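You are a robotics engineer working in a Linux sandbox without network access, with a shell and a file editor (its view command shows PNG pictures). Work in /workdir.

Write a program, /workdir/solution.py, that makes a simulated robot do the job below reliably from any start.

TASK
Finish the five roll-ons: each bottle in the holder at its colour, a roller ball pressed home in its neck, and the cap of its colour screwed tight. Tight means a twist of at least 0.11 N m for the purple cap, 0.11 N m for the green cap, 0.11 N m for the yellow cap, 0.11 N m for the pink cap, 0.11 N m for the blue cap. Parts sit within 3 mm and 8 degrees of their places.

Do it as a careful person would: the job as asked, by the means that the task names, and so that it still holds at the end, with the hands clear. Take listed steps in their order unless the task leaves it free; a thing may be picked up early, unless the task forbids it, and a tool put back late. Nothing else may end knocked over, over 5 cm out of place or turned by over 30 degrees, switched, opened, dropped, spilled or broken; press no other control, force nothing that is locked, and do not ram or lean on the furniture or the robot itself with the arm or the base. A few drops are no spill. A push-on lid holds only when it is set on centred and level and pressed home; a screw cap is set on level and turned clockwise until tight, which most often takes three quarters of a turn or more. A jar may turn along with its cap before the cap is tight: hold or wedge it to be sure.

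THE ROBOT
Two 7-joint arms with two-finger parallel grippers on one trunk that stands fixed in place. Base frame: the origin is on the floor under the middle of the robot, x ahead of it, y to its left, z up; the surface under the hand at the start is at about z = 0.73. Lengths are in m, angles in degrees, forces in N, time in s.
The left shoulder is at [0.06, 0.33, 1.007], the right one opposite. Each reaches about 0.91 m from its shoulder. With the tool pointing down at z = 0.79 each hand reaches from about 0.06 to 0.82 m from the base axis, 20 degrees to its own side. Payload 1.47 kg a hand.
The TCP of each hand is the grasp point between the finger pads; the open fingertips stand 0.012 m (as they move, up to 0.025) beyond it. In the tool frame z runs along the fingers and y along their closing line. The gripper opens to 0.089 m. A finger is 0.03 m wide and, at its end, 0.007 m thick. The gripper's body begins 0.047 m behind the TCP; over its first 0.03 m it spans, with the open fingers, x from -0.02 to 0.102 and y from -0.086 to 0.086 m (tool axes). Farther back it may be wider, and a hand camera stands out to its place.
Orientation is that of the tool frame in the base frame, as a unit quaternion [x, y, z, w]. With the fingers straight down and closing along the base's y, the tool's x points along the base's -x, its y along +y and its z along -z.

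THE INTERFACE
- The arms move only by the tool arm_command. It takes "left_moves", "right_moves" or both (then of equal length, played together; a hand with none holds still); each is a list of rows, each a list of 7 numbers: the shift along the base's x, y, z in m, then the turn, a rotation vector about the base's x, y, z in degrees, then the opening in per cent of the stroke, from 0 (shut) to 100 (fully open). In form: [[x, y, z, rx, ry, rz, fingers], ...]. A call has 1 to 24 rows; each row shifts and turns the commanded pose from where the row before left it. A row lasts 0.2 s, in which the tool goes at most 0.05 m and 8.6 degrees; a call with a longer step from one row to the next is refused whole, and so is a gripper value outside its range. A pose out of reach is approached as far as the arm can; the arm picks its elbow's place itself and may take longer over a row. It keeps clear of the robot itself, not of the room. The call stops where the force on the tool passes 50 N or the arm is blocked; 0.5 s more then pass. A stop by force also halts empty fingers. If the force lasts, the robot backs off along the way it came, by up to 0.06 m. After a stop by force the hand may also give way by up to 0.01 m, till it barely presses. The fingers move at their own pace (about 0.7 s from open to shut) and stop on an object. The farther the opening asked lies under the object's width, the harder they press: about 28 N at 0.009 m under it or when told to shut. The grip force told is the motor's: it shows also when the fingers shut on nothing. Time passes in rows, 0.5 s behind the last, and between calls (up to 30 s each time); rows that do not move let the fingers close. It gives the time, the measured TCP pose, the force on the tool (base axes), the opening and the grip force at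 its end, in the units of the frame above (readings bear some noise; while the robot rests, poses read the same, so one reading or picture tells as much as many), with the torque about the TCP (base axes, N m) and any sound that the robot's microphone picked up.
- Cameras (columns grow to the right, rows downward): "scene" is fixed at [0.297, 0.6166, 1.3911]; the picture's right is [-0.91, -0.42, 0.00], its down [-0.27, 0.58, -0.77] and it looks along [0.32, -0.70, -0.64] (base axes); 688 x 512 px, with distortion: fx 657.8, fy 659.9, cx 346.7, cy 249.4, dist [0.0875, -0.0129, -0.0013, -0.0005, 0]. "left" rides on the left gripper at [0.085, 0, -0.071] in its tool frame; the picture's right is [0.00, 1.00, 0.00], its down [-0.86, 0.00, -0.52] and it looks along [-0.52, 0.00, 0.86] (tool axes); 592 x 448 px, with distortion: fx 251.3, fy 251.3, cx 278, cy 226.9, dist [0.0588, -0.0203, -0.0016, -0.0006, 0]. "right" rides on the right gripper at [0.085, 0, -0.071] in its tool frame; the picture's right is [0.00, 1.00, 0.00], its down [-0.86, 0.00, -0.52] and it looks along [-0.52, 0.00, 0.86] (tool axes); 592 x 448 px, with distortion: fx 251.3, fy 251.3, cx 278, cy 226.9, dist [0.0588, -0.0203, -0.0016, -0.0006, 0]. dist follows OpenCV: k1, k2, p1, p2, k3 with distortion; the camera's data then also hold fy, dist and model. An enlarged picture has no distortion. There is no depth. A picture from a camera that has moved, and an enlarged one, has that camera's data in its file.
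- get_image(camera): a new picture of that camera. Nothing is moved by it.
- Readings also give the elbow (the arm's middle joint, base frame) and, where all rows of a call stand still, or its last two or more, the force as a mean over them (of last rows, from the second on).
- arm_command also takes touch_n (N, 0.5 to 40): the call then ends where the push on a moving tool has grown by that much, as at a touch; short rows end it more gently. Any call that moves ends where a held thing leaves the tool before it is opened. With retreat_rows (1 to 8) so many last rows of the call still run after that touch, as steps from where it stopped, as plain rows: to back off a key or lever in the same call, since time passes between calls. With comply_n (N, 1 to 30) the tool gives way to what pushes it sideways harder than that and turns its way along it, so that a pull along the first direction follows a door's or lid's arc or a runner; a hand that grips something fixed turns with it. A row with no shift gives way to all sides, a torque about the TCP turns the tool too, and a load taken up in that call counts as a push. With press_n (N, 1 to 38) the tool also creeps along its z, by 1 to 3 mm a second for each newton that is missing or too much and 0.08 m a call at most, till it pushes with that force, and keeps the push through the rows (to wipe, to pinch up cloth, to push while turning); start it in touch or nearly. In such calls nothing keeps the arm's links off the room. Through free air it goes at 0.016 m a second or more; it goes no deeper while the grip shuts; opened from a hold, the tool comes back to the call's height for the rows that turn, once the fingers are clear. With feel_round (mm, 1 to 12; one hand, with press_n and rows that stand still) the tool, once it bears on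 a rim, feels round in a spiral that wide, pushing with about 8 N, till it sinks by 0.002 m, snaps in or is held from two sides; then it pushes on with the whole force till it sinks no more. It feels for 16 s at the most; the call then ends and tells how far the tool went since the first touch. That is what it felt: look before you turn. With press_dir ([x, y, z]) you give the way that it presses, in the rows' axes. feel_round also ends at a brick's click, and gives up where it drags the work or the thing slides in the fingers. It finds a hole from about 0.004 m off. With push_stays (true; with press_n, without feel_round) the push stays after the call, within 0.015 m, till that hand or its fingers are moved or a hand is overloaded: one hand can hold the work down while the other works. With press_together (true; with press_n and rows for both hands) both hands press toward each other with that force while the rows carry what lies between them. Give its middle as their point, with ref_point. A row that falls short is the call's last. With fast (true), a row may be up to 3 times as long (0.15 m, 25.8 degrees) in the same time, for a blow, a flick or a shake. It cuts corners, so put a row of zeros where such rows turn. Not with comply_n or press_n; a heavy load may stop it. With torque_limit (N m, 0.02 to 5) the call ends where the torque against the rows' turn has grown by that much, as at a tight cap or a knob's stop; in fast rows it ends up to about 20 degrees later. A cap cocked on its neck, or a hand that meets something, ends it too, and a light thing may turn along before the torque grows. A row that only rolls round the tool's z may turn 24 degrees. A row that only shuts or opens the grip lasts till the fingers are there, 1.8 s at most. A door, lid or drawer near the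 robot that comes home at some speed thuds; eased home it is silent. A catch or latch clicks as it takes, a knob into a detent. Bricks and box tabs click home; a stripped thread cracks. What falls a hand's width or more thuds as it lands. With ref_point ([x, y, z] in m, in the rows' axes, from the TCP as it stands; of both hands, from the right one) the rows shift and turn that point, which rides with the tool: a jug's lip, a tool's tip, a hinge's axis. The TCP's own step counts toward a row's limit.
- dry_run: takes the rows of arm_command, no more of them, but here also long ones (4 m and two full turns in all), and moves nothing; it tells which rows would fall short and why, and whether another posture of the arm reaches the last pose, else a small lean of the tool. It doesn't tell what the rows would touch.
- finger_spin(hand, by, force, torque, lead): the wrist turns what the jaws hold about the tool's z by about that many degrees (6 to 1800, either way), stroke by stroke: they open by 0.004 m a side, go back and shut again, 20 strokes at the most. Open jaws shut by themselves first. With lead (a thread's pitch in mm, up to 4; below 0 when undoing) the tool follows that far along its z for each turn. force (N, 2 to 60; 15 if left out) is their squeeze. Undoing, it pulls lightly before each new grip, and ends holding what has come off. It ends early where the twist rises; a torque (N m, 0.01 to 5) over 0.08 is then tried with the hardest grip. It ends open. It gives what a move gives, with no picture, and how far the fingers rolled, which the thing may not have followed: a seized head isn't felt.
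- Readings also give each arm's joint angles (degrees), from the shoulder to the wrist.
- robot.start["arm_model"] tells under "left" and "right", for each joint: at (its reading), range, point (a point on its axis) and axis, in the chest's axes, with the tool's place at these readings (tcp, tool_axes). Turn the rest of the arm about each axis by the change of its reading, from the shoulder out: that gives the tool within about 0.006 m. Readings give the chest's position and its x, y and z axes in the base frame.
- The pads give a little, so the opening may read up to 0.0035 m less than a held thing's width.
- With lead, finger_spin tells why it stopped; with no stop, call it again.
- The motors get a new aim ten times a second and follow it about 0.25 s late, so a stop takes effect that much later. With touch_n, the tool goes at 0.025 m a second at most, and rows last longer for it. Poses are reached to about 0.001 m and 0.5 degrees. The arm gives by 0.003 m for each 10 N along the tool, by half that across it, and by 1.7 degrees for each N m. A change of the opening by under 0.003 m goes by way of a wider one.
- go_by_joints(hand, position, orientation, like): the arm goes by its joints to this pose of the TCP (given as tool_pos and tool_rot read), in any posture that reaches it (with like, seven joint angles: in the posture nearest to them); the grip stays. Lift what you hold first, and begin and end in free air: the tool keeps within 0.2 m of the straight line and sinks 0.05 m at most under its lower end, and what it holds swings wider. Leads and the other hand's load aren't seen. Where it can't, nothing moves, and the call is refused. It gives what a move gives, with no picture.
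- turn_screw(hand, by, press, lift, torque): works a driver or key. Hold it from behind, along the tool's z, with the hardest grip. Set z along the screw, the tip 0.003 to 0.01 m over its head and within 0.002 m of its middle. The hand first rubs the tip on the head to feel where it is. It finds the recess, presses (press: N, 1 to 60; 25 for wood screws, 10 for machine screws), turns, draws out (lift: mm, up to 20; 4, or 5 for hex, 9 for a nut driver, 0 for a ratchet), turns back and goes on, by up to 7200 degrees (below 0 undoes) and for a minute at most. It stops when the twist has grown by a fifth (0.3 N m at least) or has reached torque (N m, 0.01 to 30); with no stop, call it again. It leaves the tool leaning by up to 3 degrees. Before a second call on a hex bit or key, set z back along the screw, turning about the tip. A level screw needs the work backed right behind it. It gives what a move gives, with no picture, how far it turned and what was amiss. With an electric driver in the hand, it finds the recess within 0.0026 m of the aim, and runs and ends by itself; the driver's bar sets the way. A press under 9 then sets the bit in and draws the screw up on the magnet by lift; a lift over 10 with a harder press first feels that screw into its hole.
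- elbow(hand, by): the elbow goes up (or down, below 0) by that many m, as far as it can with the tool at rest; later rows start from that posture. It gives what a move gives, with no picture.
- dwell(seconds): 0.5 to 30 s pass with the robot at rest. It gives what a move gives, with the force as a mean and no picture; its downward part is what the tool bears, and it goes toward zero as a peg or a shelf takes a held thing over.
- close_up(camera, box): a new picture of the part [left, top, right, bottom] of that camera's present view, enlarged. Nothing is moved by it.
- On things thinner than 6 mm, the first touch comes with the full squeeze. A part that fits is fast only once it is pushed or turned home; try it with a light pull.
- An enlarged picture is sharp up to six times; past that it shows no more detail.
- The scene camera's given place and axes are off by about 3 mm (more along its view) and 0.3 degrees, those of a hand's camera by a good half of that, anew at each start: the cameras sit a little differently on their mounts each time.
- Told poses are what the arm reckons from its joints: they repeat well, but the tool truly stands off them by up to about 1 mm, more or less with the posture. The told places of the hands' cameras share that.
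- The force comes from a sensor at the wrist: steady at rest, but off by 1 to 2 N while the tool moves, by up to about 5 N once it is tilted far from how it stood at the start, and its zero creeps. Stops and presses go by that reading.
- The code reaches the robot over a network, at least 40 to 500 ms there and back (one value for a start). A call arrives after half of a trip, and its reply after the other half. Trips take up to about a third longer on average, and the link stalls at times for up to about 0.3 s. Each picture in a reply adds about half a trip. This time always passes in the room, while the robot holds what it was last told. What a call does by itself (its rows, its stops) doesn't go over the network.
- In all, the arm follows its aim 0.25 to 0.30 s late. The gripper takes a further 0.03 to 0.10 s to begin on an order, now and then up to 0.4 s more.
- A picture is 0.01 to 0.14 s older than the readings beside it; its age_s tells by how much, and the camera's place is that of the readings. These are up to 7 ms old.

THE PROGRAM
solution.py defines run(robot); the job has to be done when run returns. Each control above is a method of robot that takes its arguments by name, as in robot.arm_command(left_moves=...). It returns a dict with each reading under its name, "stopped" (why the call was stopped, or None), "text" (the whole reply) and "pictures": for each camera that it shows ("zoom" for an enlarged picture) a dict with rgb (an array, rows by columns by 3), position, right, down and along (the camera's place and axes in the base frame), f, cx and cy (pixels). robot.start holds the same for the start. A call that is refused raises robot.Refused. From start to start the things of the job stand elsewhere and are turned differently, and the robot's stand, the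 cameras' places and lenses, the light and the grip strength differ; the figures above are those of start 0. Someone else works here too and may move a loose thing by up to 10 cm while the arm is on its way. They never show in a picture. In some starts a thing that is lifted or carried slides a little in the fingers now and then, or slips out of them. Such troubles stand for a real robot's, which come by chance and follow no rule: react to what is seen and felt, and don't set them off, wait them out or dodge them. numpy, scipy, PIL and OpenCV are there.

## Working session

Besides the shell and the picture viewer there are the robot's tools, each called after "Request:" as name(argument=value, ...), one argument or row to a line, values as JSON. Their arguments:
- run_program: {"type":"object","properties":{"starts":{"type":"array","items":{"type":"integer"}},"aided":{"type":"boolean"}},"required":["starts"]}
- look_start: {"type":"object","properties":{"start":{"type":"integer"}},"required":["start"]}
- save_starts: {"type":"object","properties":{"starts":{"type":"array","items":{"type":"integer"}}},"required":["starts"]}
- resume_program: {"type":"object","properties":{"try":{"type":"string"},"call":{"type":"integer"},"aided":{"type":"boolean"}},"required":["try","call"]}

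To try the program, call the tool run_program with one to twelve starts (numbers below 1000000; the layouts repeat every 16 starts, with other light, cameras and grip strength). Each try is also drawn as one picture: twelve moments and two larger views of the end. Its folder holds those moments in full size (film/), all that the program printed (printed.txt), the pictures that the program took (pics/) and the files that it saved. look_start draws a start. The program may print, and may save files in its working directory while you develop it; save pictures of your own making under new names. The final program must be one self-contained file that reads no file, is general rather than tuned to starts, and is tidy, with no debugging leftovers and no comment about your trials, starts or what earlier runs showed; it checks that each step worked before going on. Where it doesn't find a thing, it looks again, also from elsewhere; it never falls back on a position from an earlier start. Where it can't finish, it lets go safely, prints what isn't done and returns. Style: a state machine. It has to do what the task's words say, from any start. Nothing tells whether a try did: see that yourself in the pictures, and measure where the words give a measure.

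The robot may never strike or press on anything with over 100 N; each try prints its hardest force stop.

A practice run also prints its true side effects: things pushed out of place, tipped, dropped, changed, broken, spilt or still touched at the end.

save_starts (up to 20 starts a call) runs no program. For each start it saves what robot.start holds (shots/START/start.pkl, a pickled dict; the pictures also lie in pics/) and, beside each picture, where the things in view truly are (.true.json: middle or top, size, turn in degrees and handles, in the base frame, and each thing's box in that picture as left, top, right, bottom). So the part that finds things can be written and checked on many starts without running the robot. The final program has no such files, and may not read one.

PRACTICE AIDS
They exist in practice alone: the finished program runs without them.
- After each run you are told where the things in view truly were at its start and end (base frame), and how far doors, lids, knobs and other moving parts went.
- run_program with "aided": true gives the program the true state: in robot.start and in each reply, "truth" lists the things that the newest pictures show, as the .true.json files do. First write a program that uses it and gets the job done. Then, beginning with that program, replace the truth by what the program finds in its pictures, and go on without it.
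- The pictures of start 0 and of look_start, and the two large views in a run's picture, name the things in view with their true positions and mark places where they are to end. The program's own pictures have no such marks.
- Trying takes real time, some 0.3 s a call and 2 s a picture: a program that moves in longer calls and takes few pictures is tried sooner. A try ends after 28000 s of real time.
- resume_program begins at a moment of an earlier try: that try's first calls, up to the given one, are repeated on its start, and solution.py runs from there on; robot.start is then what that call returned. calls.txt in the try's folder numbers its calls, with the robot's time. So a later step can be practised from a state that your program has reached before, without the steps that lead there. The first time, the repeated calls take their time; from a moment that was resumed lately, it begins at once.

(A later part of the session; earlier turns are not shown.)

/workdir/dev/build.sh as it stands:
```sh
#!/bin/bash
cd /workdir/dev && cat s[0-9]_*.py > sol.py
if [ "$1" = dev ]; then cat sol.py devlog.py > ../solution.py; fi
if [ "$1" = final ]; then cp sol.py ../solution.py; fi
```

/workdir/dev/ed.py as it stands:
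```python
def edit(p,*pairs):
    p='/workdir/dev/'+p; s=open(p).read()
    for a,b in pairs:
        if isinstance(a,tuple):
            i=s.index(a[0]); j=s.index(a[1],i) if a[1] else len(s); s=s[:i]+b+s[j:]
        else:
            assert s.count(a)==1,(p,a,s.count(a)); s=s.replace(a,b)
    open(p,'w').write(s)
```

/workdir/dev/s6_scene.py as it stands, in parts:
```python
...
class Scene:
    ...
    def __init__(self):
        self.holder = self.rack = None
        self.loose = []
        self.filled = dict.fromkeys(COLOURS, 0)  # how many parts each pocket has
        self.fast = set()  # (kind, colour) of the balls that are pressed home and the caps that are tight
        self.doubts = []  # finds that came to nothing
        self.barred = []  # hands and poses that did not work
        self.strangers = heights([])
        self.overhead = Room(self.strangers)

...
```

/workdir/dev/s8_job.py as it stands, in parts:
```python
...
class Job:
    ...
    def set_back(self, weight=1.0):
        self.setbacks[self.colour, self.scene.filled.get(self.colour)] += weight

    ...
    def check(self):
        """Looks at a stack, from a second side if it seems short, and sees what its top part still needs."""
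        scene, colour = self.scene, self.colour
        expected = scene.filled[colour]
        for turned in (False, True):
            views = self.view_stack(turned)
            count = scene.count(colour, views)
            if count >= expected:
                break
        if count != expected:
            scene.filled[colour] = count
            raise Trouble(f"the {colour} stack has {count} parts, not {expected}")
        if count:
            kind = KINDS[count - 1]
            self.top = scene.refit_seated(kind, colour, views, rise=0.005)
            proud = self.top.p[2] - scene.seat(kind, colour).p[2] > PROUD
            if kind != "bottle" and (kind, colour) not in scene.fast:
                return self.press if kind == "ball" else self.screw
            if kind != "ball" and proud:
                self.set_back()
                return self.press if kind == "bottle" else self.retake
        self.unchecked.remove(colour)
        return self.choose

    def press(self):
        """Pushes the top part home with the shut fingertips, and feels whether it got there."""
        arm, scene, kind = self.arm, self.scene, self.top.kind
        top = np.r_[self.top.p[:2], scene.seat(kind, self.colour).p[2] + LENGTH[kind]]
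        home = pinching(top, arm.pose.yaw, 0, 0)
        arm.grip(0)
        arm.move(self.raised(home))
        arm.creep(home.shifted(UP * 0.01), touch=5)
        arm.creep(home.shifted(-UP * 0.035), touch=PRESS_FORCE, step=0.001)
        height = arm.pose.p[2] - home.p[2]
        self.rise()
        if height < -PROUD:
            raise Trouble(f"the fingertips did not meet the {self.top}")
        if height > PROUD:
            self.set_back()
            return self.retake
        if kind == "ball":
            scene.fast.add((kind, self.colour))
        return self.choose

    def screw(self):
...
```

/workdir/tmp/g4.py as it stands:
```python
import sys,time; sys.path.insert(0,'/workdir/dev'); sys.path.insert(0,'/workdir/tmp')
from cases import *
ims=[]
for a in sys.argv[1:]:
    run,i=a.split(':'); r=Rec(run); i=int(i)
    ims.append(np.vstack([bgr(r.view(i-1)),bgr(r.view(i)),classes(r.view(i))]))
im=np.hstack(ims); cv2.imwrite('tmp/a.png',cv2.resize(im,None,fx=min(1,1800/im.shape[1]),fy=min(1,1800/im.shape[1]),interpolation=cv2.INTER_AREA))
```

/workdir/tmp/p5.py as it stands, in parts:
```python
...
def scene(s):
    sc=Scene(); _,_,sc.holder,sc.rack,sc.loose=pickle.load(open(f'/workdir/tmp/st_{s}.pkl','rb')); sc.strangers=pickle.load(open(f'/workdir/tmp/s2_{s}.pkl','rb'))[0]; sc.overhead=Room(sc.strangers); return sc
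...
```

```bash
cd /workdir/dev && cat > /tmp/e.py <<'EOF'
from ed import edit
edit('s8_job.py',
('''            if kind != "bottle" and (kind, colour) not in scene.fast:
                return self.press if kind == "ball" else self.screw
            if kind != "ball" and proud:
                self.set_back()
                return self.press if kind == "bottle" else self.retake
''','''            if (kind, colour) not in scene.fast and (proud or kind != "bottle"):
                return self.screw if kind == "cap" else self.press
            if kind == "cap" and proud:
                self.set_back()
                return self.retake
'''),
('''        if kind == "ball":
            scene.fast.add((kind, self.colour))
        return self.choose
''','''        scene.fast.add((kind, self.colour))
        return self.choose
'''))
edit('s6_scene.py',('# (kind, colour) of the balls that are pressed home and the caps that are tight','# (kind, colour) of the parts that are pressed home or screwed tight'))
EOF
PYTHONPATH=. python3 /tmp/e.py && ./build.sh dev && cd .. && python3 -c "import solution"
```

```text
(no output)
```

Request:
run_program(
  starts=[48,49,50,51,52,53,54,55],
  aided=false,
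)

```text
start 48: the program ran to its end; ended at 1144 s after 506 calls; force stops 0; side effects: none; picture: runs/019_start48/film.png
truly, at the start (base frame, m): bottle holder middle [0.626, 0.008, 0.746], turned -84.0 degrees; purple bottle middle [0.512, 0.257, 0.766], turned 12.0 degrees; green bottle middle [0.76, 0.149, 0.766], turned -21.0 degrees; yellow bottle middle [0.611, 0.298, 0.766], turned 4.0 degrees; pink bottle middle [0.381, 0.098, 0.766], turned 137.0 degrees; blue bottle middle [0.721, 0.22, 0.766], turned 87.0 degrees; roller ball middle [0.733, 0.147, 0.738], turned 152.0 degrees; purple cap middle [0.625, -0.272, 0.747], turned 103.0 degrees; roller ball middle [0.791, 0.031, 0.743], turned -69.0 degrees; green cap middle [0.576, -0.205, 0.747], turned 19.0 degrees; roller ball middle [0.796, -0.026, 0.743], turned -120.0 degrees; yellow cap middle [0.537, -0.022, 0.747], turned 162.0 degrees; roller ball middle [0.736, -0.067, 0.75], turned 93.0 degrees; pink cap middle [0.648, -0.217, 0.747], turned 123.0 degrees; roller ball middle [0.738, -0.108, 0.75], turned 93.0 degrees; blue cap middle [0.461, -0.255, 0.747], turned 59.0 degrees
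truly, at the end (base frame, m): bottle holder middle [0.626, 0.008, 0.746], turned -84.0 degrees; purple bottle middle [0.614, 0.123, 0.778], turned 6.0 degrees; green bottle middle [0.62, 0.066, 0.778], turned -83.0 degrees; yellow bottle middle [0.626, 0.008, 0.778], turned -84.0 degrees; pink bottle middle [0.632, -0.05, 0.778], turned 96.0 degrees; blue bottle middle [0.638, -0.108, 0.778], turned 8.0 degrees; purple cap middle [0.614, 0.123, 0.818], turned 149.0 degrees; green cap middle [0.62, 0.066, 0.818], turned 50.0 degrees; yellow cap middle [0.626, 0.008, 0.818], turned 117.0 degrees; pink cap middle [0.632, -0.05, 0.818], turned 138.0 degrees; blue cap middle [0.638, -0.108, 0.818], turned 75.0 degrees; blue peg middle [0.39, -0.678, 0.754], turned 90.0 degrees; thumb nut middle [0.55, 0.475, 0.737], turned 90.0 degrees; thumb nut middle [0.55, 0.417, 0.737], turned 90.0 degrees; peg strip middle [0.48, -0.678, 0.74], turned -90.0 degrees; thumb nut middle [0.606, 0.475, 0.737], turned 90.0 degrees
grasp: the fingers did not shut on the roller ball
5 of 5 roll-ons are finished.

start 49: the program ran to its end; ended at 1135 s after 459 calls; force stops 0; side effects: none; picture: runs/019_start49/film.png
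truly, at the start (base frame, m): bottle holder middle [0.549, 0.063, 0.746], turned -92.0 degrees; purple bottle middle [0.486, 0.373, 0.766], turned 128.0 degrees; green bottle middle [0.682, 0.226, 0.766], turned 60.0 degrees; yellow bottle middle [0.797, 0.3, 0.766], turned 50.0 degrees; pink bottle middle [0.474, 0.287, 0.766], turned 15.0 degrees; blue bottle middle [0.618, 0.271, 0.766], turned 171.0 degrees; roller ball middle [0.73, 0.178, 0.738], turned 127.0 degrees; purple cap middle [0.677, -0.219, 0.747], turned -91.0 degrees; roller ball middle [0.737, 0.117, 0.743], turned -132.0 degrees; green cap middle [0.664, -0.108, 0.747], turned 15.0 degrees; roller ball middle [0.72, 0.004, 0.743], turned 61.0 degrees; yellow cap middle [0.55, -0.164, 0.747], turned -150.0 degrees; roller ball middle [0.623, -0.016, 0.743], turned -28.0 degrees; pink cap middle [0.602, -0.136, 0.747], turned -9.0 degrees; roller ball middle [0.735, -0.048, 0.743], turned 85.0 degrees; blue cap middle [0.377, -0.188, 0.747], turned -108.0 degrees
truly, at the end (base frame, m): bottle holder middle [0.549, 0.063, 0.746], turned -92.0 degrees; purple bottle middle [0.552, 0.179, 0.778], turned -2.0 degrees; green bottle middle [0.55, 0.121, 0.778], turned 86.0 degrees; yellow bottle middle [0.549, 0.063, 0.778], turned -3.0 degrees; pink bottle middle [0.547, 0.005, 0.778], turned -92.0 degrees; blue bottle middle [0.545, -0.053, 0.778], turned 178.0 degrees; purple cap middle [0.552, 0.179, 0.818], turned -62.0 degrees; green cap middle [0.55, 0.121, 0.819], turned 59.0 degrees; yellow cap middle [0.549, 0.063, 0.818], turned -152.0 degrees; pink cap middle [0.547, 0.005, 0.818], turned 6.0 degrees; blue cap middle [0.545, -0.053, 0.818], turned -92.0 degrees; blue peg middle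 [0.34, -0.628, 0.754], turned 90.0 degrees; thumb nut middle [0.5, 0.467, 0.737], turned 90.0 degrees; thumb nut middle [0.5, 0.525, 0.737], turned 90.0 degrees; peg strip middle [0.43, -0.628, 0.74], turned -90.0 degrees; thumb nut middle [0.556, 0.467, 0.737], turned 90.0 degrees
5 of 5 roll-ons are finished.

start 50: the program ran to its end; ended at 1649 s after 714 calls; force stops 0; side effects: none; picture: runs/019_start50/film.png
truly, at the start (base frame, m): bottle holder middle [0.52, -0.069, 0.746], turned -86.0 degrees; purple bottle middle [0.52, 0.145, 0.766], turned 48.0 degrees; green bottle middle [0.588, 0.19, 0.766], turned -69.0 degrees; yellow bottle middle [0.547, 0.284, 0.766], turned -51.0 degrees; pink bottle middle [0.389, 0.003, 0.766], turned -110.0 degrees; blue bottle middle [0.594, 0.121, 0.766], turned -23.0 degrees; roller ball middle [0.649, 0.131, 0.743], turned -51.0 degrees; purple cap middle [0.564, -0.262, 0.747], turned 6.0 degrees; roller ball middle [0.67, -0.018, 0.75], turned 90.0 degrees; green cap middle [0.616, -0.195, 0.747], turned -2.0 degrees; roller ball middle [0.611, -0.02, 0.743], turned -2.0 degrees; yellow cap middle [0.373, -0.245, 0.747], turned -17.0 degrees; roller ball middle [0.67, -0.102, 0.75], turned 90.0 degrees; pink cap middle [0.64, -0.362, 0.747], turned -118.0 degrees; roller ball middle [0.744, -0.157, 0.743], turned 72.0 degrees; blue cap middle [0.561, -0.328, 0.747], turned -141.0 degrees
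truly, at the end (base frame, m): bottle holder middle [0.52, -0.069, 0.746], turned -86.0 degrees; purple bottle middle [0.513, 0.046, 0.778], turned 3.0 degrees; green bottle middle [0.516, -0.012, 0.778], turned -176.0 degrees; yellow bottle middle [0.52, -0.069, 0.778], turned -89.0 degrees; pink bottle middle [0.524, -0.127, 0.778], turned -176.0 degrees; blue bottle middle [0.528, -0.185, 0.778], turned -86.0 degrees; roller ball middle [0.524, -0.127, 0.818], turned -80.0 degrees; purple cap middle [0.513, 0.046, 0.818], turned 82.0 degrees; roller ball middle [0.528, -0.185, 0.818], turned 75.0 degrees; green cap middle [0.616, -0.195, 0.747], turned -2.0 degrees; roller ball middle [0.521, -0.069, 0.818], turned 12.0 degrees; yellow cap middle [0.52, -0.069, 0.818], turned -5.0 degrees; roller ball middle [0.67, -0.102, 0.75], turned 90.0 degrees; pink cap middle [0.524, -0.127, 0.818], turned -88.0 degrees; roller ball middle [0.513, 0.046, 0.818], turned -64.0 degrees; blue cap middle [0.528, -0.185, 0.818], turned -127.0 degrees
grasp: the fingers did not shut on the roller ball
approach: the roller ball is not where it was
approach: the roller ball is not where it was
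choose: there is no way to take the roller ball
approach: the roller ball is not where it was
choose: there is no way to take the roller ball
approach: the roller ball is not where it was
choose: no ball for the green roll-on is to be seen
approach: the roller ball is not where it was
approach: the roller ball is not where it was
approach: the roller ball is not where it was
Not done: the green roll-on (no ball, no cap).
4 of 5 roll-ons are finished.

start 51: the program ran to its end; ended at 961 s after 428 calls; force stops 0; side effects: none; picture: runs/019_start51/film.png
truly, at the start (base frame, m): bottle holder middle [0.504, -0.046, 0.746], turned -86.0 degrees; purple bottle middle [0.502, 0.307, 0.766], turned 55.0 degrees; green bottle middle [0.665, 0.154, 0.766], turned -128.0 degrees; yellow bottle middle [0.626, 0.289, 0.766], turned 171.0 degrees; pink bottle middle [0.34, 0.081, 0.766], turned -132.0 degrees; blue bottle middle [0.566, 0.175, 0.766], turned 162.0 degrees; roller ball middle [0.583, 0.046, 0.743], turned 143.0 degrees; purple cap middle [0.603, -0.277, 0.747], turned 83.0 degrees; roller ball middle [0.614, 0.128, 0.743], turned 116.0 degrees; green cap middle [0.676, -0.206, 0.747], turned -2.0 degrees; roller ball middle [0.665, -0.056, 0.75], turned 93.0 degrees; yellow cap middle [0.527, -0.271, 0.747], turned -171.0 degrees; roller ball middle [0.725, -0.055, 0.743], turned 32.0 degrees; pink cap middle [0.732, -0.188, 0.747], turned -144.0 degrees; roller ball middle [0.745, -0.122, 0.743], turned 148.0 degrees; blue cap middle [0.587, -0.331, 0.747], turned -137.0 degrees
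truly, at the end (base frame, m): bottle holder middle [0.504, -0.046, 0.746], turned -86.0 degrees; purple bottle middle [0.495, 0.069, 0.778], turned 4.0 degrees; green bottle middle [0.5, 0.012, 0.778], turned -87.0 degrees; yellow bottle middle [0.504, -0.046, 0.778], turned 93.0 degrees; pink bottle middle [0.508, -0.104, 0.778], turned -177.0 degrees; blue bottle middle [0.512, -0.162, 0.778], turned 94.0 degrees; roller ball middle [0.496, 0.069, 0.818], turned 100.0 degrees; pink cap middle [0.508, -0.104, 0.819], turned -158.0 degrees; blue cap middle [0.512, -0.162, 0.818], turned -152.0 degrees; thumb nut middle [0.5, 0.425, 0.737], turned 90.0 degrees; thumb nut middle [0.5, 0.367, 0.737], turned 90.0 degrees; thumb nut middle [0.556, 0.425, 0.737], turned 90.0 degrees; blue peg middle [0.34, -0.728, 0.754], turned 90.0 degrees; thumb nut middle [0.556, 0.367, 0.737], turned 90.0 degrees; peg strip middle [0.43, -0.728, 0.74], turned -90.0 degrees; sound box middle [0.545, 0.662, 0.758], turned -90.0 degrees
5 of 5 roll-ons are finished.

start 52: the program ran to its end; ended at 1077 s after 512 calls; force stops 0; side effects: none; picture: runs/019_start52/film.png
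truly, at the start (base frame, m): bottle holder middle [0.457, -0.01, 0.746], turned 121.0 degrees; purple bottle middle [0.609, 0.191, 0.766], turned -25.0 degrees; green bottle middle [0.681, 0.155, 0.766], turned 179.0 degrees; yellow bottle middle [0.598, 0.289, 0.766], turned -168.0 degrees; pink bottle middle [0.501, 0.215, 0.766], turned 79.0 degrees; blue bottle middle [0.625, 0.09, 0.766], turned 84.0 degrees; roller ball middle [0.722, 0.08, 0.743], turned 70.0 degrees; purple cap middle [0.681, -0.279, 0.747], turned 61.0 degrees; roller ball middle [0.735, 0.003, 0.743], turned 81.0 degrees; green cap middle [0.583, -0.263, 0.747], turned 131.0 degrees; roller ball middle [0.724, -0.047, 0.743], turned 58.0 degrees; yellow cap middle [0.425, -0.249, 0.747], turned 11.0 degrees; roller ball middle [0.727, -0.132, 0.743], turned 79.0 degrees; pink cap middle [0.73, -0.245, 0.747], turned 176.0 degrees; roller ball middle [0.631, -0.22, 0.743], turned -165.0 degrees; blue cap middle [0.514, -0.253, 0.747], turned -160.0 degrees
truly, at the end (base frame, m): bottle holder middle [0.457, -0.01, 0.746], turned 121.0 degrees; purple bottle middle [0.517, -0.11, 0.778], turned -60.0 degrees; green bottle middle [0.487, -0.06, 0.778], turned 121.0 degrees; yellow bottle middle [0.458, -0.01, 0.778], turned 121.0 degrees; pink bottle middle [0.428, 0.04, 0.778], turned 29.0 degrees; blue bottle middle [0.398, 0.09, 0.778], turned 30.0 degrees; roller ball middle [0.517, -0.11, 0.818], turned 39.0 degrees; purple cap middle [0.517, -0.11, 0.818], turned 90.0 degrees; green cap middle [0.487, -0.06, 0.818], turned -166.0 degrees; yellow cap middle [0.458, -0.01, 0.818], turned 42.0 degrees; pink cap middle [0.428, 0.04, 0.818], turned -96.0 degrees; blue cap middle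 [0.398, 0.09, 0.818], turned -131.0 degrees; thumb nut middle [0.5, 0.425, 0.737], turned 90.0 degrees; thumb nut middle [0.5, 0.367, 0.737], turned 90.0 degrees; thumb nut middle [0.556, 0.425, 0.737], turned 90.0 degrees; blue peg middle [0.34, -0.728, 0.754], turned 90.0 degrees
grasp: the right arm was stopped on its way: stopped in row 8 (right hand): the held thing left the tool; the commanded pose is now the measured one
check: the purple stack has 1 parts, not 2
check: the purple stack has 2 parts, not 1
5 of 5 roll-ons are finished.

start 53: the program ran to its end; ended at 1133 s after 431 calls; force stops 0; side effects: none; picture: runs/019_start53/film.png
truly, at the start (base frame, m): bottle holder middle [0.496, -0.004, 0.746], turned -90.0 degrees; purple bottle middle [0.492, 0.321, 0.766], turned 45.0 degrees; green bottle middle [0.608, 0.281, 0.766], turned 4.0 degrees; yellow bottle middle [0.675, 0.325, 0.766], turned -167.0 degrees; pink bottle middle [0.481, 0.211, 0.766], turned 22.0 degrees; blue bottle middle [0.694, 0.194, 0.766], turned -95.0 degrees; roller ball middle [0.63, 0.13, 0.743], turned -112.0 degrees; purple cap middle [0.621, -0.295, 0.747], turned 108.0 degrees; roller ball middle [0.581, 0.116, 0.743], turned -115.0 degrees; green cap middle [0.525, -0.213, 0.747], turned -73.0 degrees; roller ball middle [0.67, -0.01, 0.75], turned 90.0 degrees; yellow cap middle [0.33, -0.106, 0.747], turned -110.0 degrees; roller ball middle [0.595, -0.165, 0.743], turned 167.0 degrees; pink cap middle [0.59, -0.228, 0.747], turned 98.0 degrees; roller ball middle [0.652, -0.247, 0.743], turned -7.0 degrees; blue cap middle [0.406, -0.288, 0.747], turned 81.0 degrees
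truly, at the end (base frame, m): bottle holder middle [0.496, -0.004, 0.746], turned -90.0 degrees; purple bottle middle [0.495, 0.112, 0.778], turned -1.0 degrees; green bottle middle [0.496, 0.054, 0.778], turned 1.0 degrees; yellow bottle middle [0.496, -0.004, 0.778], turned 89.0 degrees; pink bottle middle [0.496, -0.062, 0.778], turned -1.0 degrees; blue bottle middle [0.497, -0.12, 0.778], turned 179.0 degrees; roller ball middle [0.496, 0.054, 0.818], turned -111.0 degrees; purple cap middle [0.495, 0.112, 0.818], turned 151.0 degrees; roller ball middle [0.497, -0.12, 0.818], turned -146.0 degrees; green cap middle [0.496, 0.054, 0.818], turned -42.0 degrees; roller ball middle [0.496, -0.062, 0.818], turned 74.0 degrees; yellow cap middle [0.496, -0.004, 0.819], turned -126.0 degrees; pink cap middle [0.496, -0.062, 0.819], turned 115.0 degrees; blue cap middle [0.497, -0.12, 0.819], turned 113.0 degrees; thumb nut middle [0.5, 0.475, 0.737], turned 90.0 degrees; thumb nut middle [0.5, 0.417, 0.737], turned 90.0 degrees
5 of 5 roll-ons are finished.

start 54: the program ran to its end; ended at 1018 s after 473 calls; force stops 0; side effects: none; picture: runs/019_start54/film.png
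truly, at the start (base frame, m): bottle holder middle [0.563, 0.023, 0.746], turned 60.0 degrees; purple bottle middle [0.539, 0.307, 0.766], turned 18.0 degrees; green bottle middle [0.781, 0.224, 0.766], turned 64.0 degrees; yellow bottle middle [0.683, 0.352, 0.766], turned -155.0 degrees; pink bottle middle [0.626, 0.284, 0.766], turned 148.0 degrees; blue bottle middle [0.682, 0.249, 0.766], turned 113.0 degrees; roller ball middle [0.827, 0.007, 0.743], turned 115.0 degrees; purple cap middle [0.757, -0.332, 0.747], turned -77.0 degrees; roller ball middle [0.706, -0.088, 0.743], turned -4.0 degrees; green cap middle [0.653, -0.233, 0.747], turned 101.0 degrees; roller ball middle [0.702, 0.038, 0.743], turned -74.0 degrees; yellow cap middle [0.626, -0.163, 0.747], turned -70.0 degrees; roller ball middle [0.724, -0.053, 0.743], turned 177.0 degrees; pink cap middle [0.729, -0.266, 0.747], turned 75.0 degrees; roller ball middle [0.837, -0.094, 0.743], turned 60.0 degrees; blue cap middle [0.532, -0.215, 0.747], turned 72.0 degrees
truly, at the end (base frame, m): bottle holder middle [0.563, 0.023, 0.746], turned 60.0 degrees; purple bottle middle [0.506, -0.078, 0.778], turned -30.0 degrees; green bottle middle [0.535, -0.027, 0.778], turned -31.0 degrees; yellow bottle middle [0.563, 0.023, 0.778], turned 152.0 degrees; pink bottle middle [0.593, 0.074, 0.778], turned -119.0 degrees; blue bottle middle [0.621, 0.124, 0.778], turned 61.0 degrees; purple cap middle [0.506, -0.078, 0.818], turned -47.0 degrees; green cap middle [0.535, -0.027, 0.819], turned 115.0 degrees; yellow cap middle [0.563, 0.023, 0.818], turned -53.0 degrees; pink cap middle [0.593, 0.074, 0.818], turned 91.0 degrees; blue cap middle [0.621, 0.124, 0.818], turned 102.0 degrees; blue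 peg middle [0.44, -0.678, 0.754], turned 90.0 degrees; thumb nut middle [0.6, 0.475, 0.737], turned 90.0 degrees; thumb nut middle [0.6, 0.417, 0.737], turned 90.0 degrees; peg strip middle [0.53, -0.678, 0.74], turned -90.0 degrees; thumb nut middle [0.656, 0.475, 0.737], turned 90.0 degrees
grasp: the fingers did not shut on the pink cap
5 of 5 roll-ons are finished.

start 55: the program ran to its end; ended at 1032 s after 461 calls; force stops 0; side effects: none; picture: runs/019_start55/film.png
truly, at the start (base frame, m): bottle holder middle [0.528, 0.018, 0.746], turned -85.0 degrees; purple bottle middle [0.646, 0.356, 0.766], turned -117.0 degrees; green bottle middle [0.658, 0.253, 0.766], turned -81.0 degrees; yellow bottle middle [0.783, 0.27, 0.766], turned -56.0 degrees; pink bottle middle [0.502, 0.225, 0.766], turned -151.0 degrees; blue bottle middle [0.595, 0.236, 0.766], turned 23.0 degrees; roller ball middle [0.722, 0.118, 0.743], turned -151.0 degrees; purple cap middle [0.579, -0.205, 0.747], turned 10.0 degrees; roller ball middle [0.657, 0.004, 0.75], turned 88.0 degrees; green cap middle [0.636, -0.216, 0.747], turned 57.0 degrees; roller ball middle [0.736, 0.036, 0.743], turned -15.0 degrees; yellow cap middle [0.526, -0.234, 0.747], turned -5.0 degrees; roller ball middle [0.735, -0.059, 0.743], turned -13.0 degrees; pink cap middle [0.65, -0.285, 0.747], turned -90.0 degrees; roller ball middle [0.728, -0.171, 0.743], turned 138.0 degrees; blue cap middle [0.452, -0.226, 0.747], turned -161.0 degrees
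truly, at the end (base frame, m): bottle holder middle [0.528, 0.018, 0.746], turned -85.0 degrees; purple bottle middle [0.519, 0.134, 0.778], turned -177.0 degrees; green bottle middle [0.524, 0.076, 0.778], turned -88.0 degrees; yellow bottle middle [0.528, 0.019, 0.778], turned -175.0 degrees; pink bottle middle [0.533, -0.039, 0.778], turned -175.0 degrees; blue bottle middle [0.537, -0.097, 0.778], turned -86.0 degrees; purple cap middle [0.519, 0.134, 0.818], turned 39.0 degrees; green cap middle [0.524, 0.076, 0.819], turned 89.0 degrees; yellow cap middle [0.528, 0.019, 0.818], turned 26.0 degrees; roller ball middle [0.533, -0.039, 0.818], turned 2.0 degrees; pink cap middle [0.533, -0.039, 0.818], turned -60.0 degrees; blue cap middle [0.537, -0.097, 0.818], turned -148.0 degrees; thumb nut middle [0.5, 0.475, 0.737], turned 90.0 degrees; thumb nut middle [0.5, 0.417, 0.737], turned 90.0 degrees; blue peg middle [0.34, -0.678, 0.754], turned 90.0 degrees; thumb nut middle [0.556, 0.475, 0.737], turned 90.0 degrees
grasp: the fingers did not shut on the roller ball
5 of 5 roll-ons are finished.
```

```bash
cd /workdir && grep -n "roller ball \[\|!!\|PLAN\|SURVEY" runs/019_start50/dev.txt | grep -v "held\|seated" | cut -c1-170 | head -120
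```

```text
1:[   0    0.0] SURVEY None right
7:[  29   53.8]      roller ball [ 0.7434 -0.1563  0.743 ] yaw 0 tilt 0.0 score 0.82
8:[  29   53.8]      roller ball [ 0.611  -0.0191  0.743 ] yaw 0 tilt 0.0 score 0.75
9:[  29   53.8]      roller ball [0.6481 0.1303 0.743 ] yaw 0 tilt 0.0 score 0.79
10:[  29   53.8]      roller ball [ 0.6701 -0.0178  0.75  ] yaw 0 tilt 0.0 score 0.75
11:[  29   53.8]      roller ball [ 0.6707 -0.1026  0.7544] yaw -90 tilt 97.0 score 0.69
21:[  29   53.8] PLAN pink bottle right cost 0.1 grip [0.3897 0.003  0.7918] 70/0 open 0.045 -> pink [ 0.5232 -0.1271  0.8038] 4/0
40:[  54  110.4] PLAN purple bottle right cost 0.1 grip [0.5196 0.1442 0.7918] 50/0 open 0.045 -> purple [0.5128 0.047  0.8038] 3/0
59:[  79  154.4] PLAN yellow bottle left cost 0.3 grip [0.5471 0.282  0.7918] 316/0 open 0.045 -> yellow [ 0.5188 -0.069   0.8032] -86/0
79:[ 106  207.2] PLAN green bottle left cost 0.4 grip [0.5873 0.189  0.7918] 22/0 open 0.045 -> green [ 0.5162 -0.0125  0.8043] -87/0
100:[ 133  255.8] PLAN blue bottle left cost 0.5 grip [0.5901 0.1218 0.792 ] 340/8 open 0.045 -> blue [ 0.5261 -0.1827  0.8043] -87/8
120:[ 160  309.2] PLAN roller ball right cost 0.0 grip [ 0.611  -0.0191  0.7669] 15/0 open 0.03 -> yellow [ 0.52   -0.0686  0.8416] 30/0
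122:[ 164  318.3]     refit roller ball [ 0.6105 -0.0195  0.743 ] yaw 0 tilt 0.0 score 0.97
138:[ 181  351.6] PLAN roller ball right cost 0.4 grip [ 0.6671 -0.0195  0.7745] 30/8 open 0.03 -> blue [ 0.523  -0.1853  0.8424] 15/8
140:[ 185  359.0]     refit roller ball [ 0.6694 -0.0172  0.75  ] yaw 0 tilt 0.0 score 0.77
156:[ 202  392.0] PLAN roller ball left cost 0.0 grip [0.6481 0.1303 0.7669] 345/0 open 0.03 -> pink [ 0.5234 -0.1263  0.8417] 315/0
158:[ 207  405.0]     refit roller ball [0.6481 0.1296 0.743 ] yaw 0 tilt 0.0 score 0.79
177:[ 228  443.1] PLAN roller ball right cost 0.5 grip [ 0.7409 -0.1588  0.7671] 45/8 open 0.03 -> green [ 0.5129 -0.0142  0.8425] 30/8
179:[ 233  457.8]     refit roller ball [ 0.7434 -0.156   0.743 ] yaw 0 tilt 0.0 score 0.90
182:[ 237  469.4]   !! Trouble the fingers did not shut on the roller ball
184:[ 238  471.9] SURVEY green right
186:[ 257  508.6]      roller ball [ 0.7213 -0.0716  0.7384] yaw 108 tilt 97.0 score 0.83
187:[ 257  508.6]      roller ball [ 0.6703 -0.1018  0.7544] yaw 87 tilt 97.0 score 0.75
193:[ 257  508.6] PLAN roller ball left cost 16.1 grip [ 0.6711 -0.0838  0.7731] 267/59 open 0.03 -> None [0.3801 0.2326 0.7586] 345/-38
196:[ 263  524.8]     refit roller ball [ 0.669  -0.0991  0.7544] yaw -83 tilt 97.0 score 0.30
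197:[ 263  524.8]   !! Trouble the roller ball is not where it was
199:[ 263  524.8] SURVEY purple left
206:[ 287  570.6]      roller ball [ 0.7213 -0.0733  0.7384] yaw -73 tilt 97.0 score 0.86
207:[ 287  570.6]      roller ball [ 0.6695 -0.1021  0.7544] yaw -100 tilt 97.0 score 0.59
213:[ 287  570.6] PLAN roller ball right cost 19.0 grip [ 0.6663 -0.1198  0.7731] 80/59 open 0.03 -> None [ 0.3704 -0.02    0.7586] 60/-38
216:[ 292  585.4]     refit roller ball [ 0.6696 -0.1015  0.75  ] yaw 0 tilt 0.0 score 0.35
217:[ 292  585.4]   !! Trouble the roller ball is not where it was
219:[ 292  585.4] SURVEY purple right
228:[ 317  632.1]      roller ball [ 0.7208 -0.0717  0.7384] yaw 110 tilt 97.0 score 0.84
229:[ 317  632.1]      roller ball [0.7888 0.5656 0.7384] yaw -84 tilt 97.0 score 0.70
235:[ 317  632.1] PLAN roller ball right cost 27.9 grip [ 0.721  -0.0699  0.7591] 362/12 open 0.044 -> None [0.3581 0.1678 0.7591] -258/12
238:[ 323  650.2]     refit roller ball [ 0.7215 -0.0726  0.7384] yaw -73 tilt 97.0 score 0.83
239:[ 323  650.2] PLAN roller ball left cost 26.8 grip [ 0.7213 -0.0719  0.76  ] -73/36 open 0.023 -> None [0.616  0.2128 0.76  ] -90/36
241:[ 328  664.7]     refit roller ball [ 0.7214 -0.0742  0.7384] yaw -73 tilt 97.0 score 0.73
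250:[ 341  698.6] PLAN roller ball left cost 16.5 grip [0.6159 0.1946 0.7571] 90/59 open 0.03 -> None [0.3801 0.2326 0.7586] 345/-38
253:[ 347  711.4]     refit roller ball [0.6157 0.2119 0.7384] yaw -89 tilt 97.0 score 0.79
262:[ 361  748.6] PLAN roller ball left cost 0.0 grip [0.36   0.2379 0.7669] 345/0 open 0.03 -> purple [0.5128 0.047  0.8419] 330/0
264:[ 365  753.6]     refit roller ball [0.3598 0.2382 0.743 ] yaw 0 tilt 0.0 score 0.67
280:[ 382  787.3]   !! Trouble there is no way to take the roller ball
282:[ 382  787.3] SURVEY green left
285:[ 401  826.0]      roller ball [0.6205 0.3556 0.7384] yaw -52 tilt 97.0 score 0.54
290:[ 401  826.0] PLAN roller ball left cost 22.1 grip [0.6292 0.3446 0.7571] -52/0 open 0.03 -> None [ 0.367  -0.0521  0.7571] -60/0
292:[ 406  840.3]     refit roller ball [0.6187 0.3644 0.7384] yaw 71 tilt 97.0 score 0.41
293:[ 406  840.3]   !! Trouble the roller ball is not where it was
295:[ 406  840.3] SURVEY green left
299:[ 425  878.1]      roller ball [0.9204 0.5931 0.7384] yaw 65 tilt 97.0 score 0.73
304:[ 425  878.1]   !! Trouble there is no way to take the roller ball
306:[ 425  878.1] SURVEY green right
310:[ 443  918.0]      roller ball [0.6804 0.3608 0.7384] yaw 101 tilt 97.0 score 0.54
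315:[ 443  918.0] PLAN roller ball left cost 27.4 grip [0.6811 0.3576 0.7591] 281/-12 open 0.03 -> None [ 0.3628 -0.0396  0.7591] 330/-12
317:[ 447  928.5]     refit roller ball [0.6828 0.3663 0.7384] yaw 59 tilt 97.0 score 0.44
318:[ 447  928.5]   !! Trouble the roller ball is not where it was
320:[ 447  928.5] SURVEY green left
327:[ 465  964.6]   !! Trouble no ball for the green roll-on is to be seen
329:[ 465  964.6] SURVEY green right
333:[ 483 1003.0]      roller ball [ 0.67   -0.1007  0.7544] yaw 89 tilt 97.0 score 0.80
342:[ 487 1011.8] PLAN roller ball left cost 16.1 grip [ 0.6704 -0.0827  0.7731] 269/59 open 0.03 -> None [0.3801 0.2306 0.7586] 345/-38
345:[ 493 1023.3]     refit roller ball [ 0.6679 -0.0993  0.7544] yaw -70 tilt 97.0 score 0.24
346:[ 493 1023.3]   !! Trouble the roller ball is not where it was
348:[ 493 1023.3] SURVEY green left
352:[ 514 1065.0]      roller ball [ 0.6706 -0.1007  0.7544] yaw 91 tilt 97.0 score 0.53
357:[ 514 1065.0] PLAN roller ball left cost 16.1 grip [ 0.6703 -0.0827  0.7731] 271/59 open 0.03 -> None [0.3801 0.2306 0.7586] 345/-38
361:[ 523 1089.6]     refit roller ball [ 0.6689 -0.099   0.7544] yaw -81 tilt 97.0 score 0.23
362:[ 523 1089.6]   !! Trouble the roller ball is not where it was
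364:[ 523 1089.6] SURVEY green left
368:[ 544 1131.0]      roller ball [0.6179 0.3592 0.7384] yaw -94 tilt 97.0 score 0.56
373:[ 544 1131.0] PLAN roller ball left cost 18.8 grip [0.6167 0.3412 0.7571] 86/59 open 0.03 -> None [0.3801 0.2326 0.7586] 345/-38
375:[ 550 1149.6]     refit roller ball [0.622  0.3635 0.7384] yaw 41 tilt 97.0 score 0.40
376:[ 550 1149.6]   !! Trouble the roller ball is not where it was
378:[ 550 1149.6] SURVEY green left
386:[ 573 1194.3]      roller ball [0.9205 0.5951 0.7384] yaw -118 tilt 97.0 score 0.73
391:[ 573 1194.3] PLAN yellow cap right cost 0.0 grip [ 0.372  -0.2438  0.7691] 15/0 open 0.040999999999999995 -> yellow [ 0.5196 -0.0691  0.8396] 30/0
417:[ 603 1300.6] PLAN blue cap right cost 0.0 grip [ 0.56   -0.327   0.7691] 0/0 open 0.040999999999999995 -> blue [ 0.5267 -0.1847  0.8395] 15/0
445:[ 635 1406.4] PLAN pink cap right cost 0.0 grip [ 0.6394 -0.3609  0.7691] 0/0 open 0.040999999999999995 -> pink [ 0.524  -0.1268  0.8394] 30/0
470:[ 664 1513.7] PLAN purple cap right cost 0.3 grip [ 0.5634 -0.2616  0.7691] 330/0 open 0.040999999999999995 -> purple [0.5132 0.0471 0.8393] 45/0
```

View /workdir/runs/019_start50/film.png

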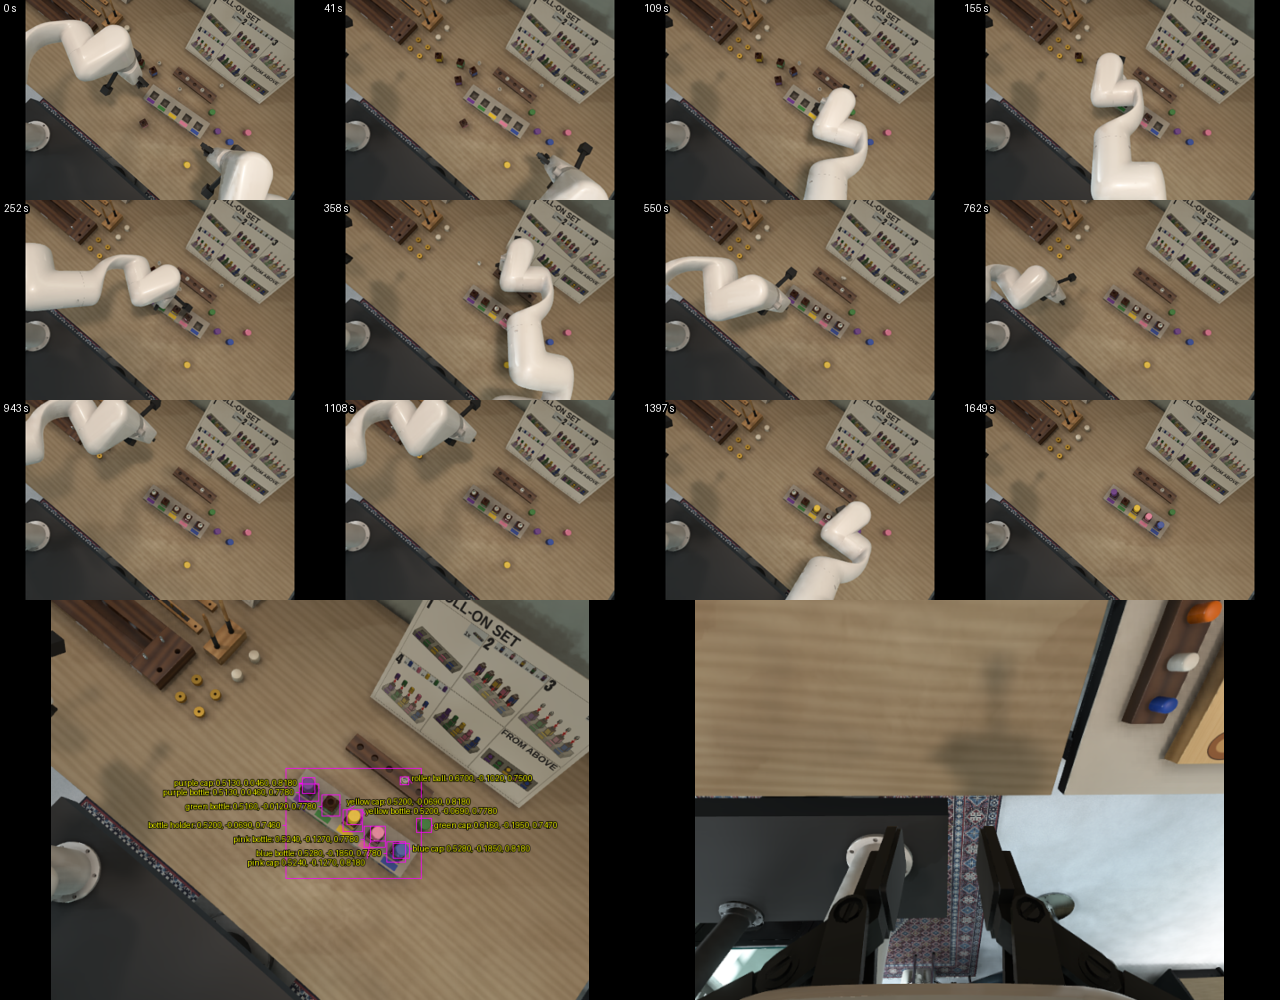

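```bash
cd /workdir && python3 tmp/g4.py 019_start50:263 019_start50:292 019_start50:493 019_start50:185 && grep -n "purple" runs/019_start52/dev.txt | cut -c1-200 | head -40
```

```text
10:[  33   48.1]      purple bottle [0.6099 0.1924 0.766 ] yaw -25 tilt 0.0 score 0.78
16:[  33   48.1]      purple cap [ 0.6819 -0.2787  0.7475] yaw 0 tilt 0.0 score 0.90
37:[  61  107.1]      purple bottle [0.611 0.193 0.766] yaw 67 tilt 0.0 score 0.76
43:[  61  107.1]      purple cap [ 0.6821 -0.279   0.7475] yaw 0 tilt 0.0 score 0.85
55:[  65  120.3] PLAN purple bottle left cost 0.0 grip [0.611  0.193  0.7918] 337/0 open 0.045 -> purple [ 0.5179 -0.1082  0.8037] -59/0
56:[  65  120.3] APPROACH purple left
57:[  69  126.0]     refit purple bottle [0.6098 0.1917 0.766 ] yaw 65 tilt 0.0 score 0.91
58:[  69  126.0] GRASP purple left
60:[  73  135.9] CARRY purple left
61:[  74  139.2] ALIGN purple left
62:[  77  140.2]     held purple bottle [ 0.5176 -0.1077  0.8869] yaw 31 tilt 0.2 score 0.65 in hand [-0.3 -0.  26.9] w 0.0301
64:[  81  143.7]     held purple bottle [ 0.5182 -0.1085  0.8186] yaw 31 tilt 0.2 score 0.69 in hand [-0.3 -0.  26.9] w 0.0301
66:[  81  143.7] SEAT purple left
70:[  86  154.1] CHECK purple left
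73:[  90  156.8]     seated purple bottle [ 0.5179 -0.1081  0.777 ] yaw -240 tilt 0.0 score 0.83 off [-0.   0.1 -0.9]
150:[ 190  299.6] PLAN roller ball left cost 0.4 grip [0.7191 0.0822 0.7671] 345/8 open 0.03 -> purple [ 0.5154 -0.1058  0.8421] 315/8
151:[ 190  299.6] APPROACH purple left
153:[ 194  306.7] GRASP purple left
155:[ 198  317.2] CARRY purple left
156:[ 199  320.2] ALIGN purple left
159:[ 202  321.3]     seated purple bottle [ 0.518  -0.1088  0.7779] yaw -240 tilt 0.0 score 0.83 off [ 0.2 -0.1 -0. ]
160:[ 202  321.3] SEAT purple left
164:[ 207  331.8] CHECK purple left
169:[ 215  339.8]   !! Trouble the purple stack has 1 parts, not 2
170:[ 215  339.8] RECOVER purple left
171:[ 215  339.8] SURVEY purple left
178:[ 233  370.6]      purple cap [ 0.6818 -0.2788  0.7475] yaw 0 tilt 0.0 score 0.97
183:[ 233  370.6] CHECK purple right
186:[ 237  379.6]   !! Trouble the purple stack has 2 parts, not 1
187:[ 237  379.6] RECOVER purple right
188:[ 237  379.6] SURVEY purple right
191:[ 256  409.8]      purple cap [ 0.682  -0.2789  0.7475] yaw 0 tilt 0.0 score 0.90
200:[ 256  409.8] CHECK purple left
277:[ 346  563.4] PLAN purple cap right cost 0.0 grip [ 0.682  -0.2789  0.7691] 0/0 open 0.040999999999999995 -> purple [ 0.5172 -0.109   0.8395] 30/0
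278:[ 346  563.4] APPROACH purple right
279:[ 350  570.4]     refit purple cap [ 0.6814 -0.2793  0.7475] yaw 0 tilt 0.0 score 0.91
280:[ 350  570.4] GRASP purple right
282:[ 354  580.6] CARRY purple right
283:[ 355  583.4] ALIGN purple right
284:[ 358  584.5]     held purple cap [ 0.5185 -0.1089  0.8681] yaw 30 tilt 0.3 score 0.68 in hand [ 0.1  0.  22.8] w 0.0259
```

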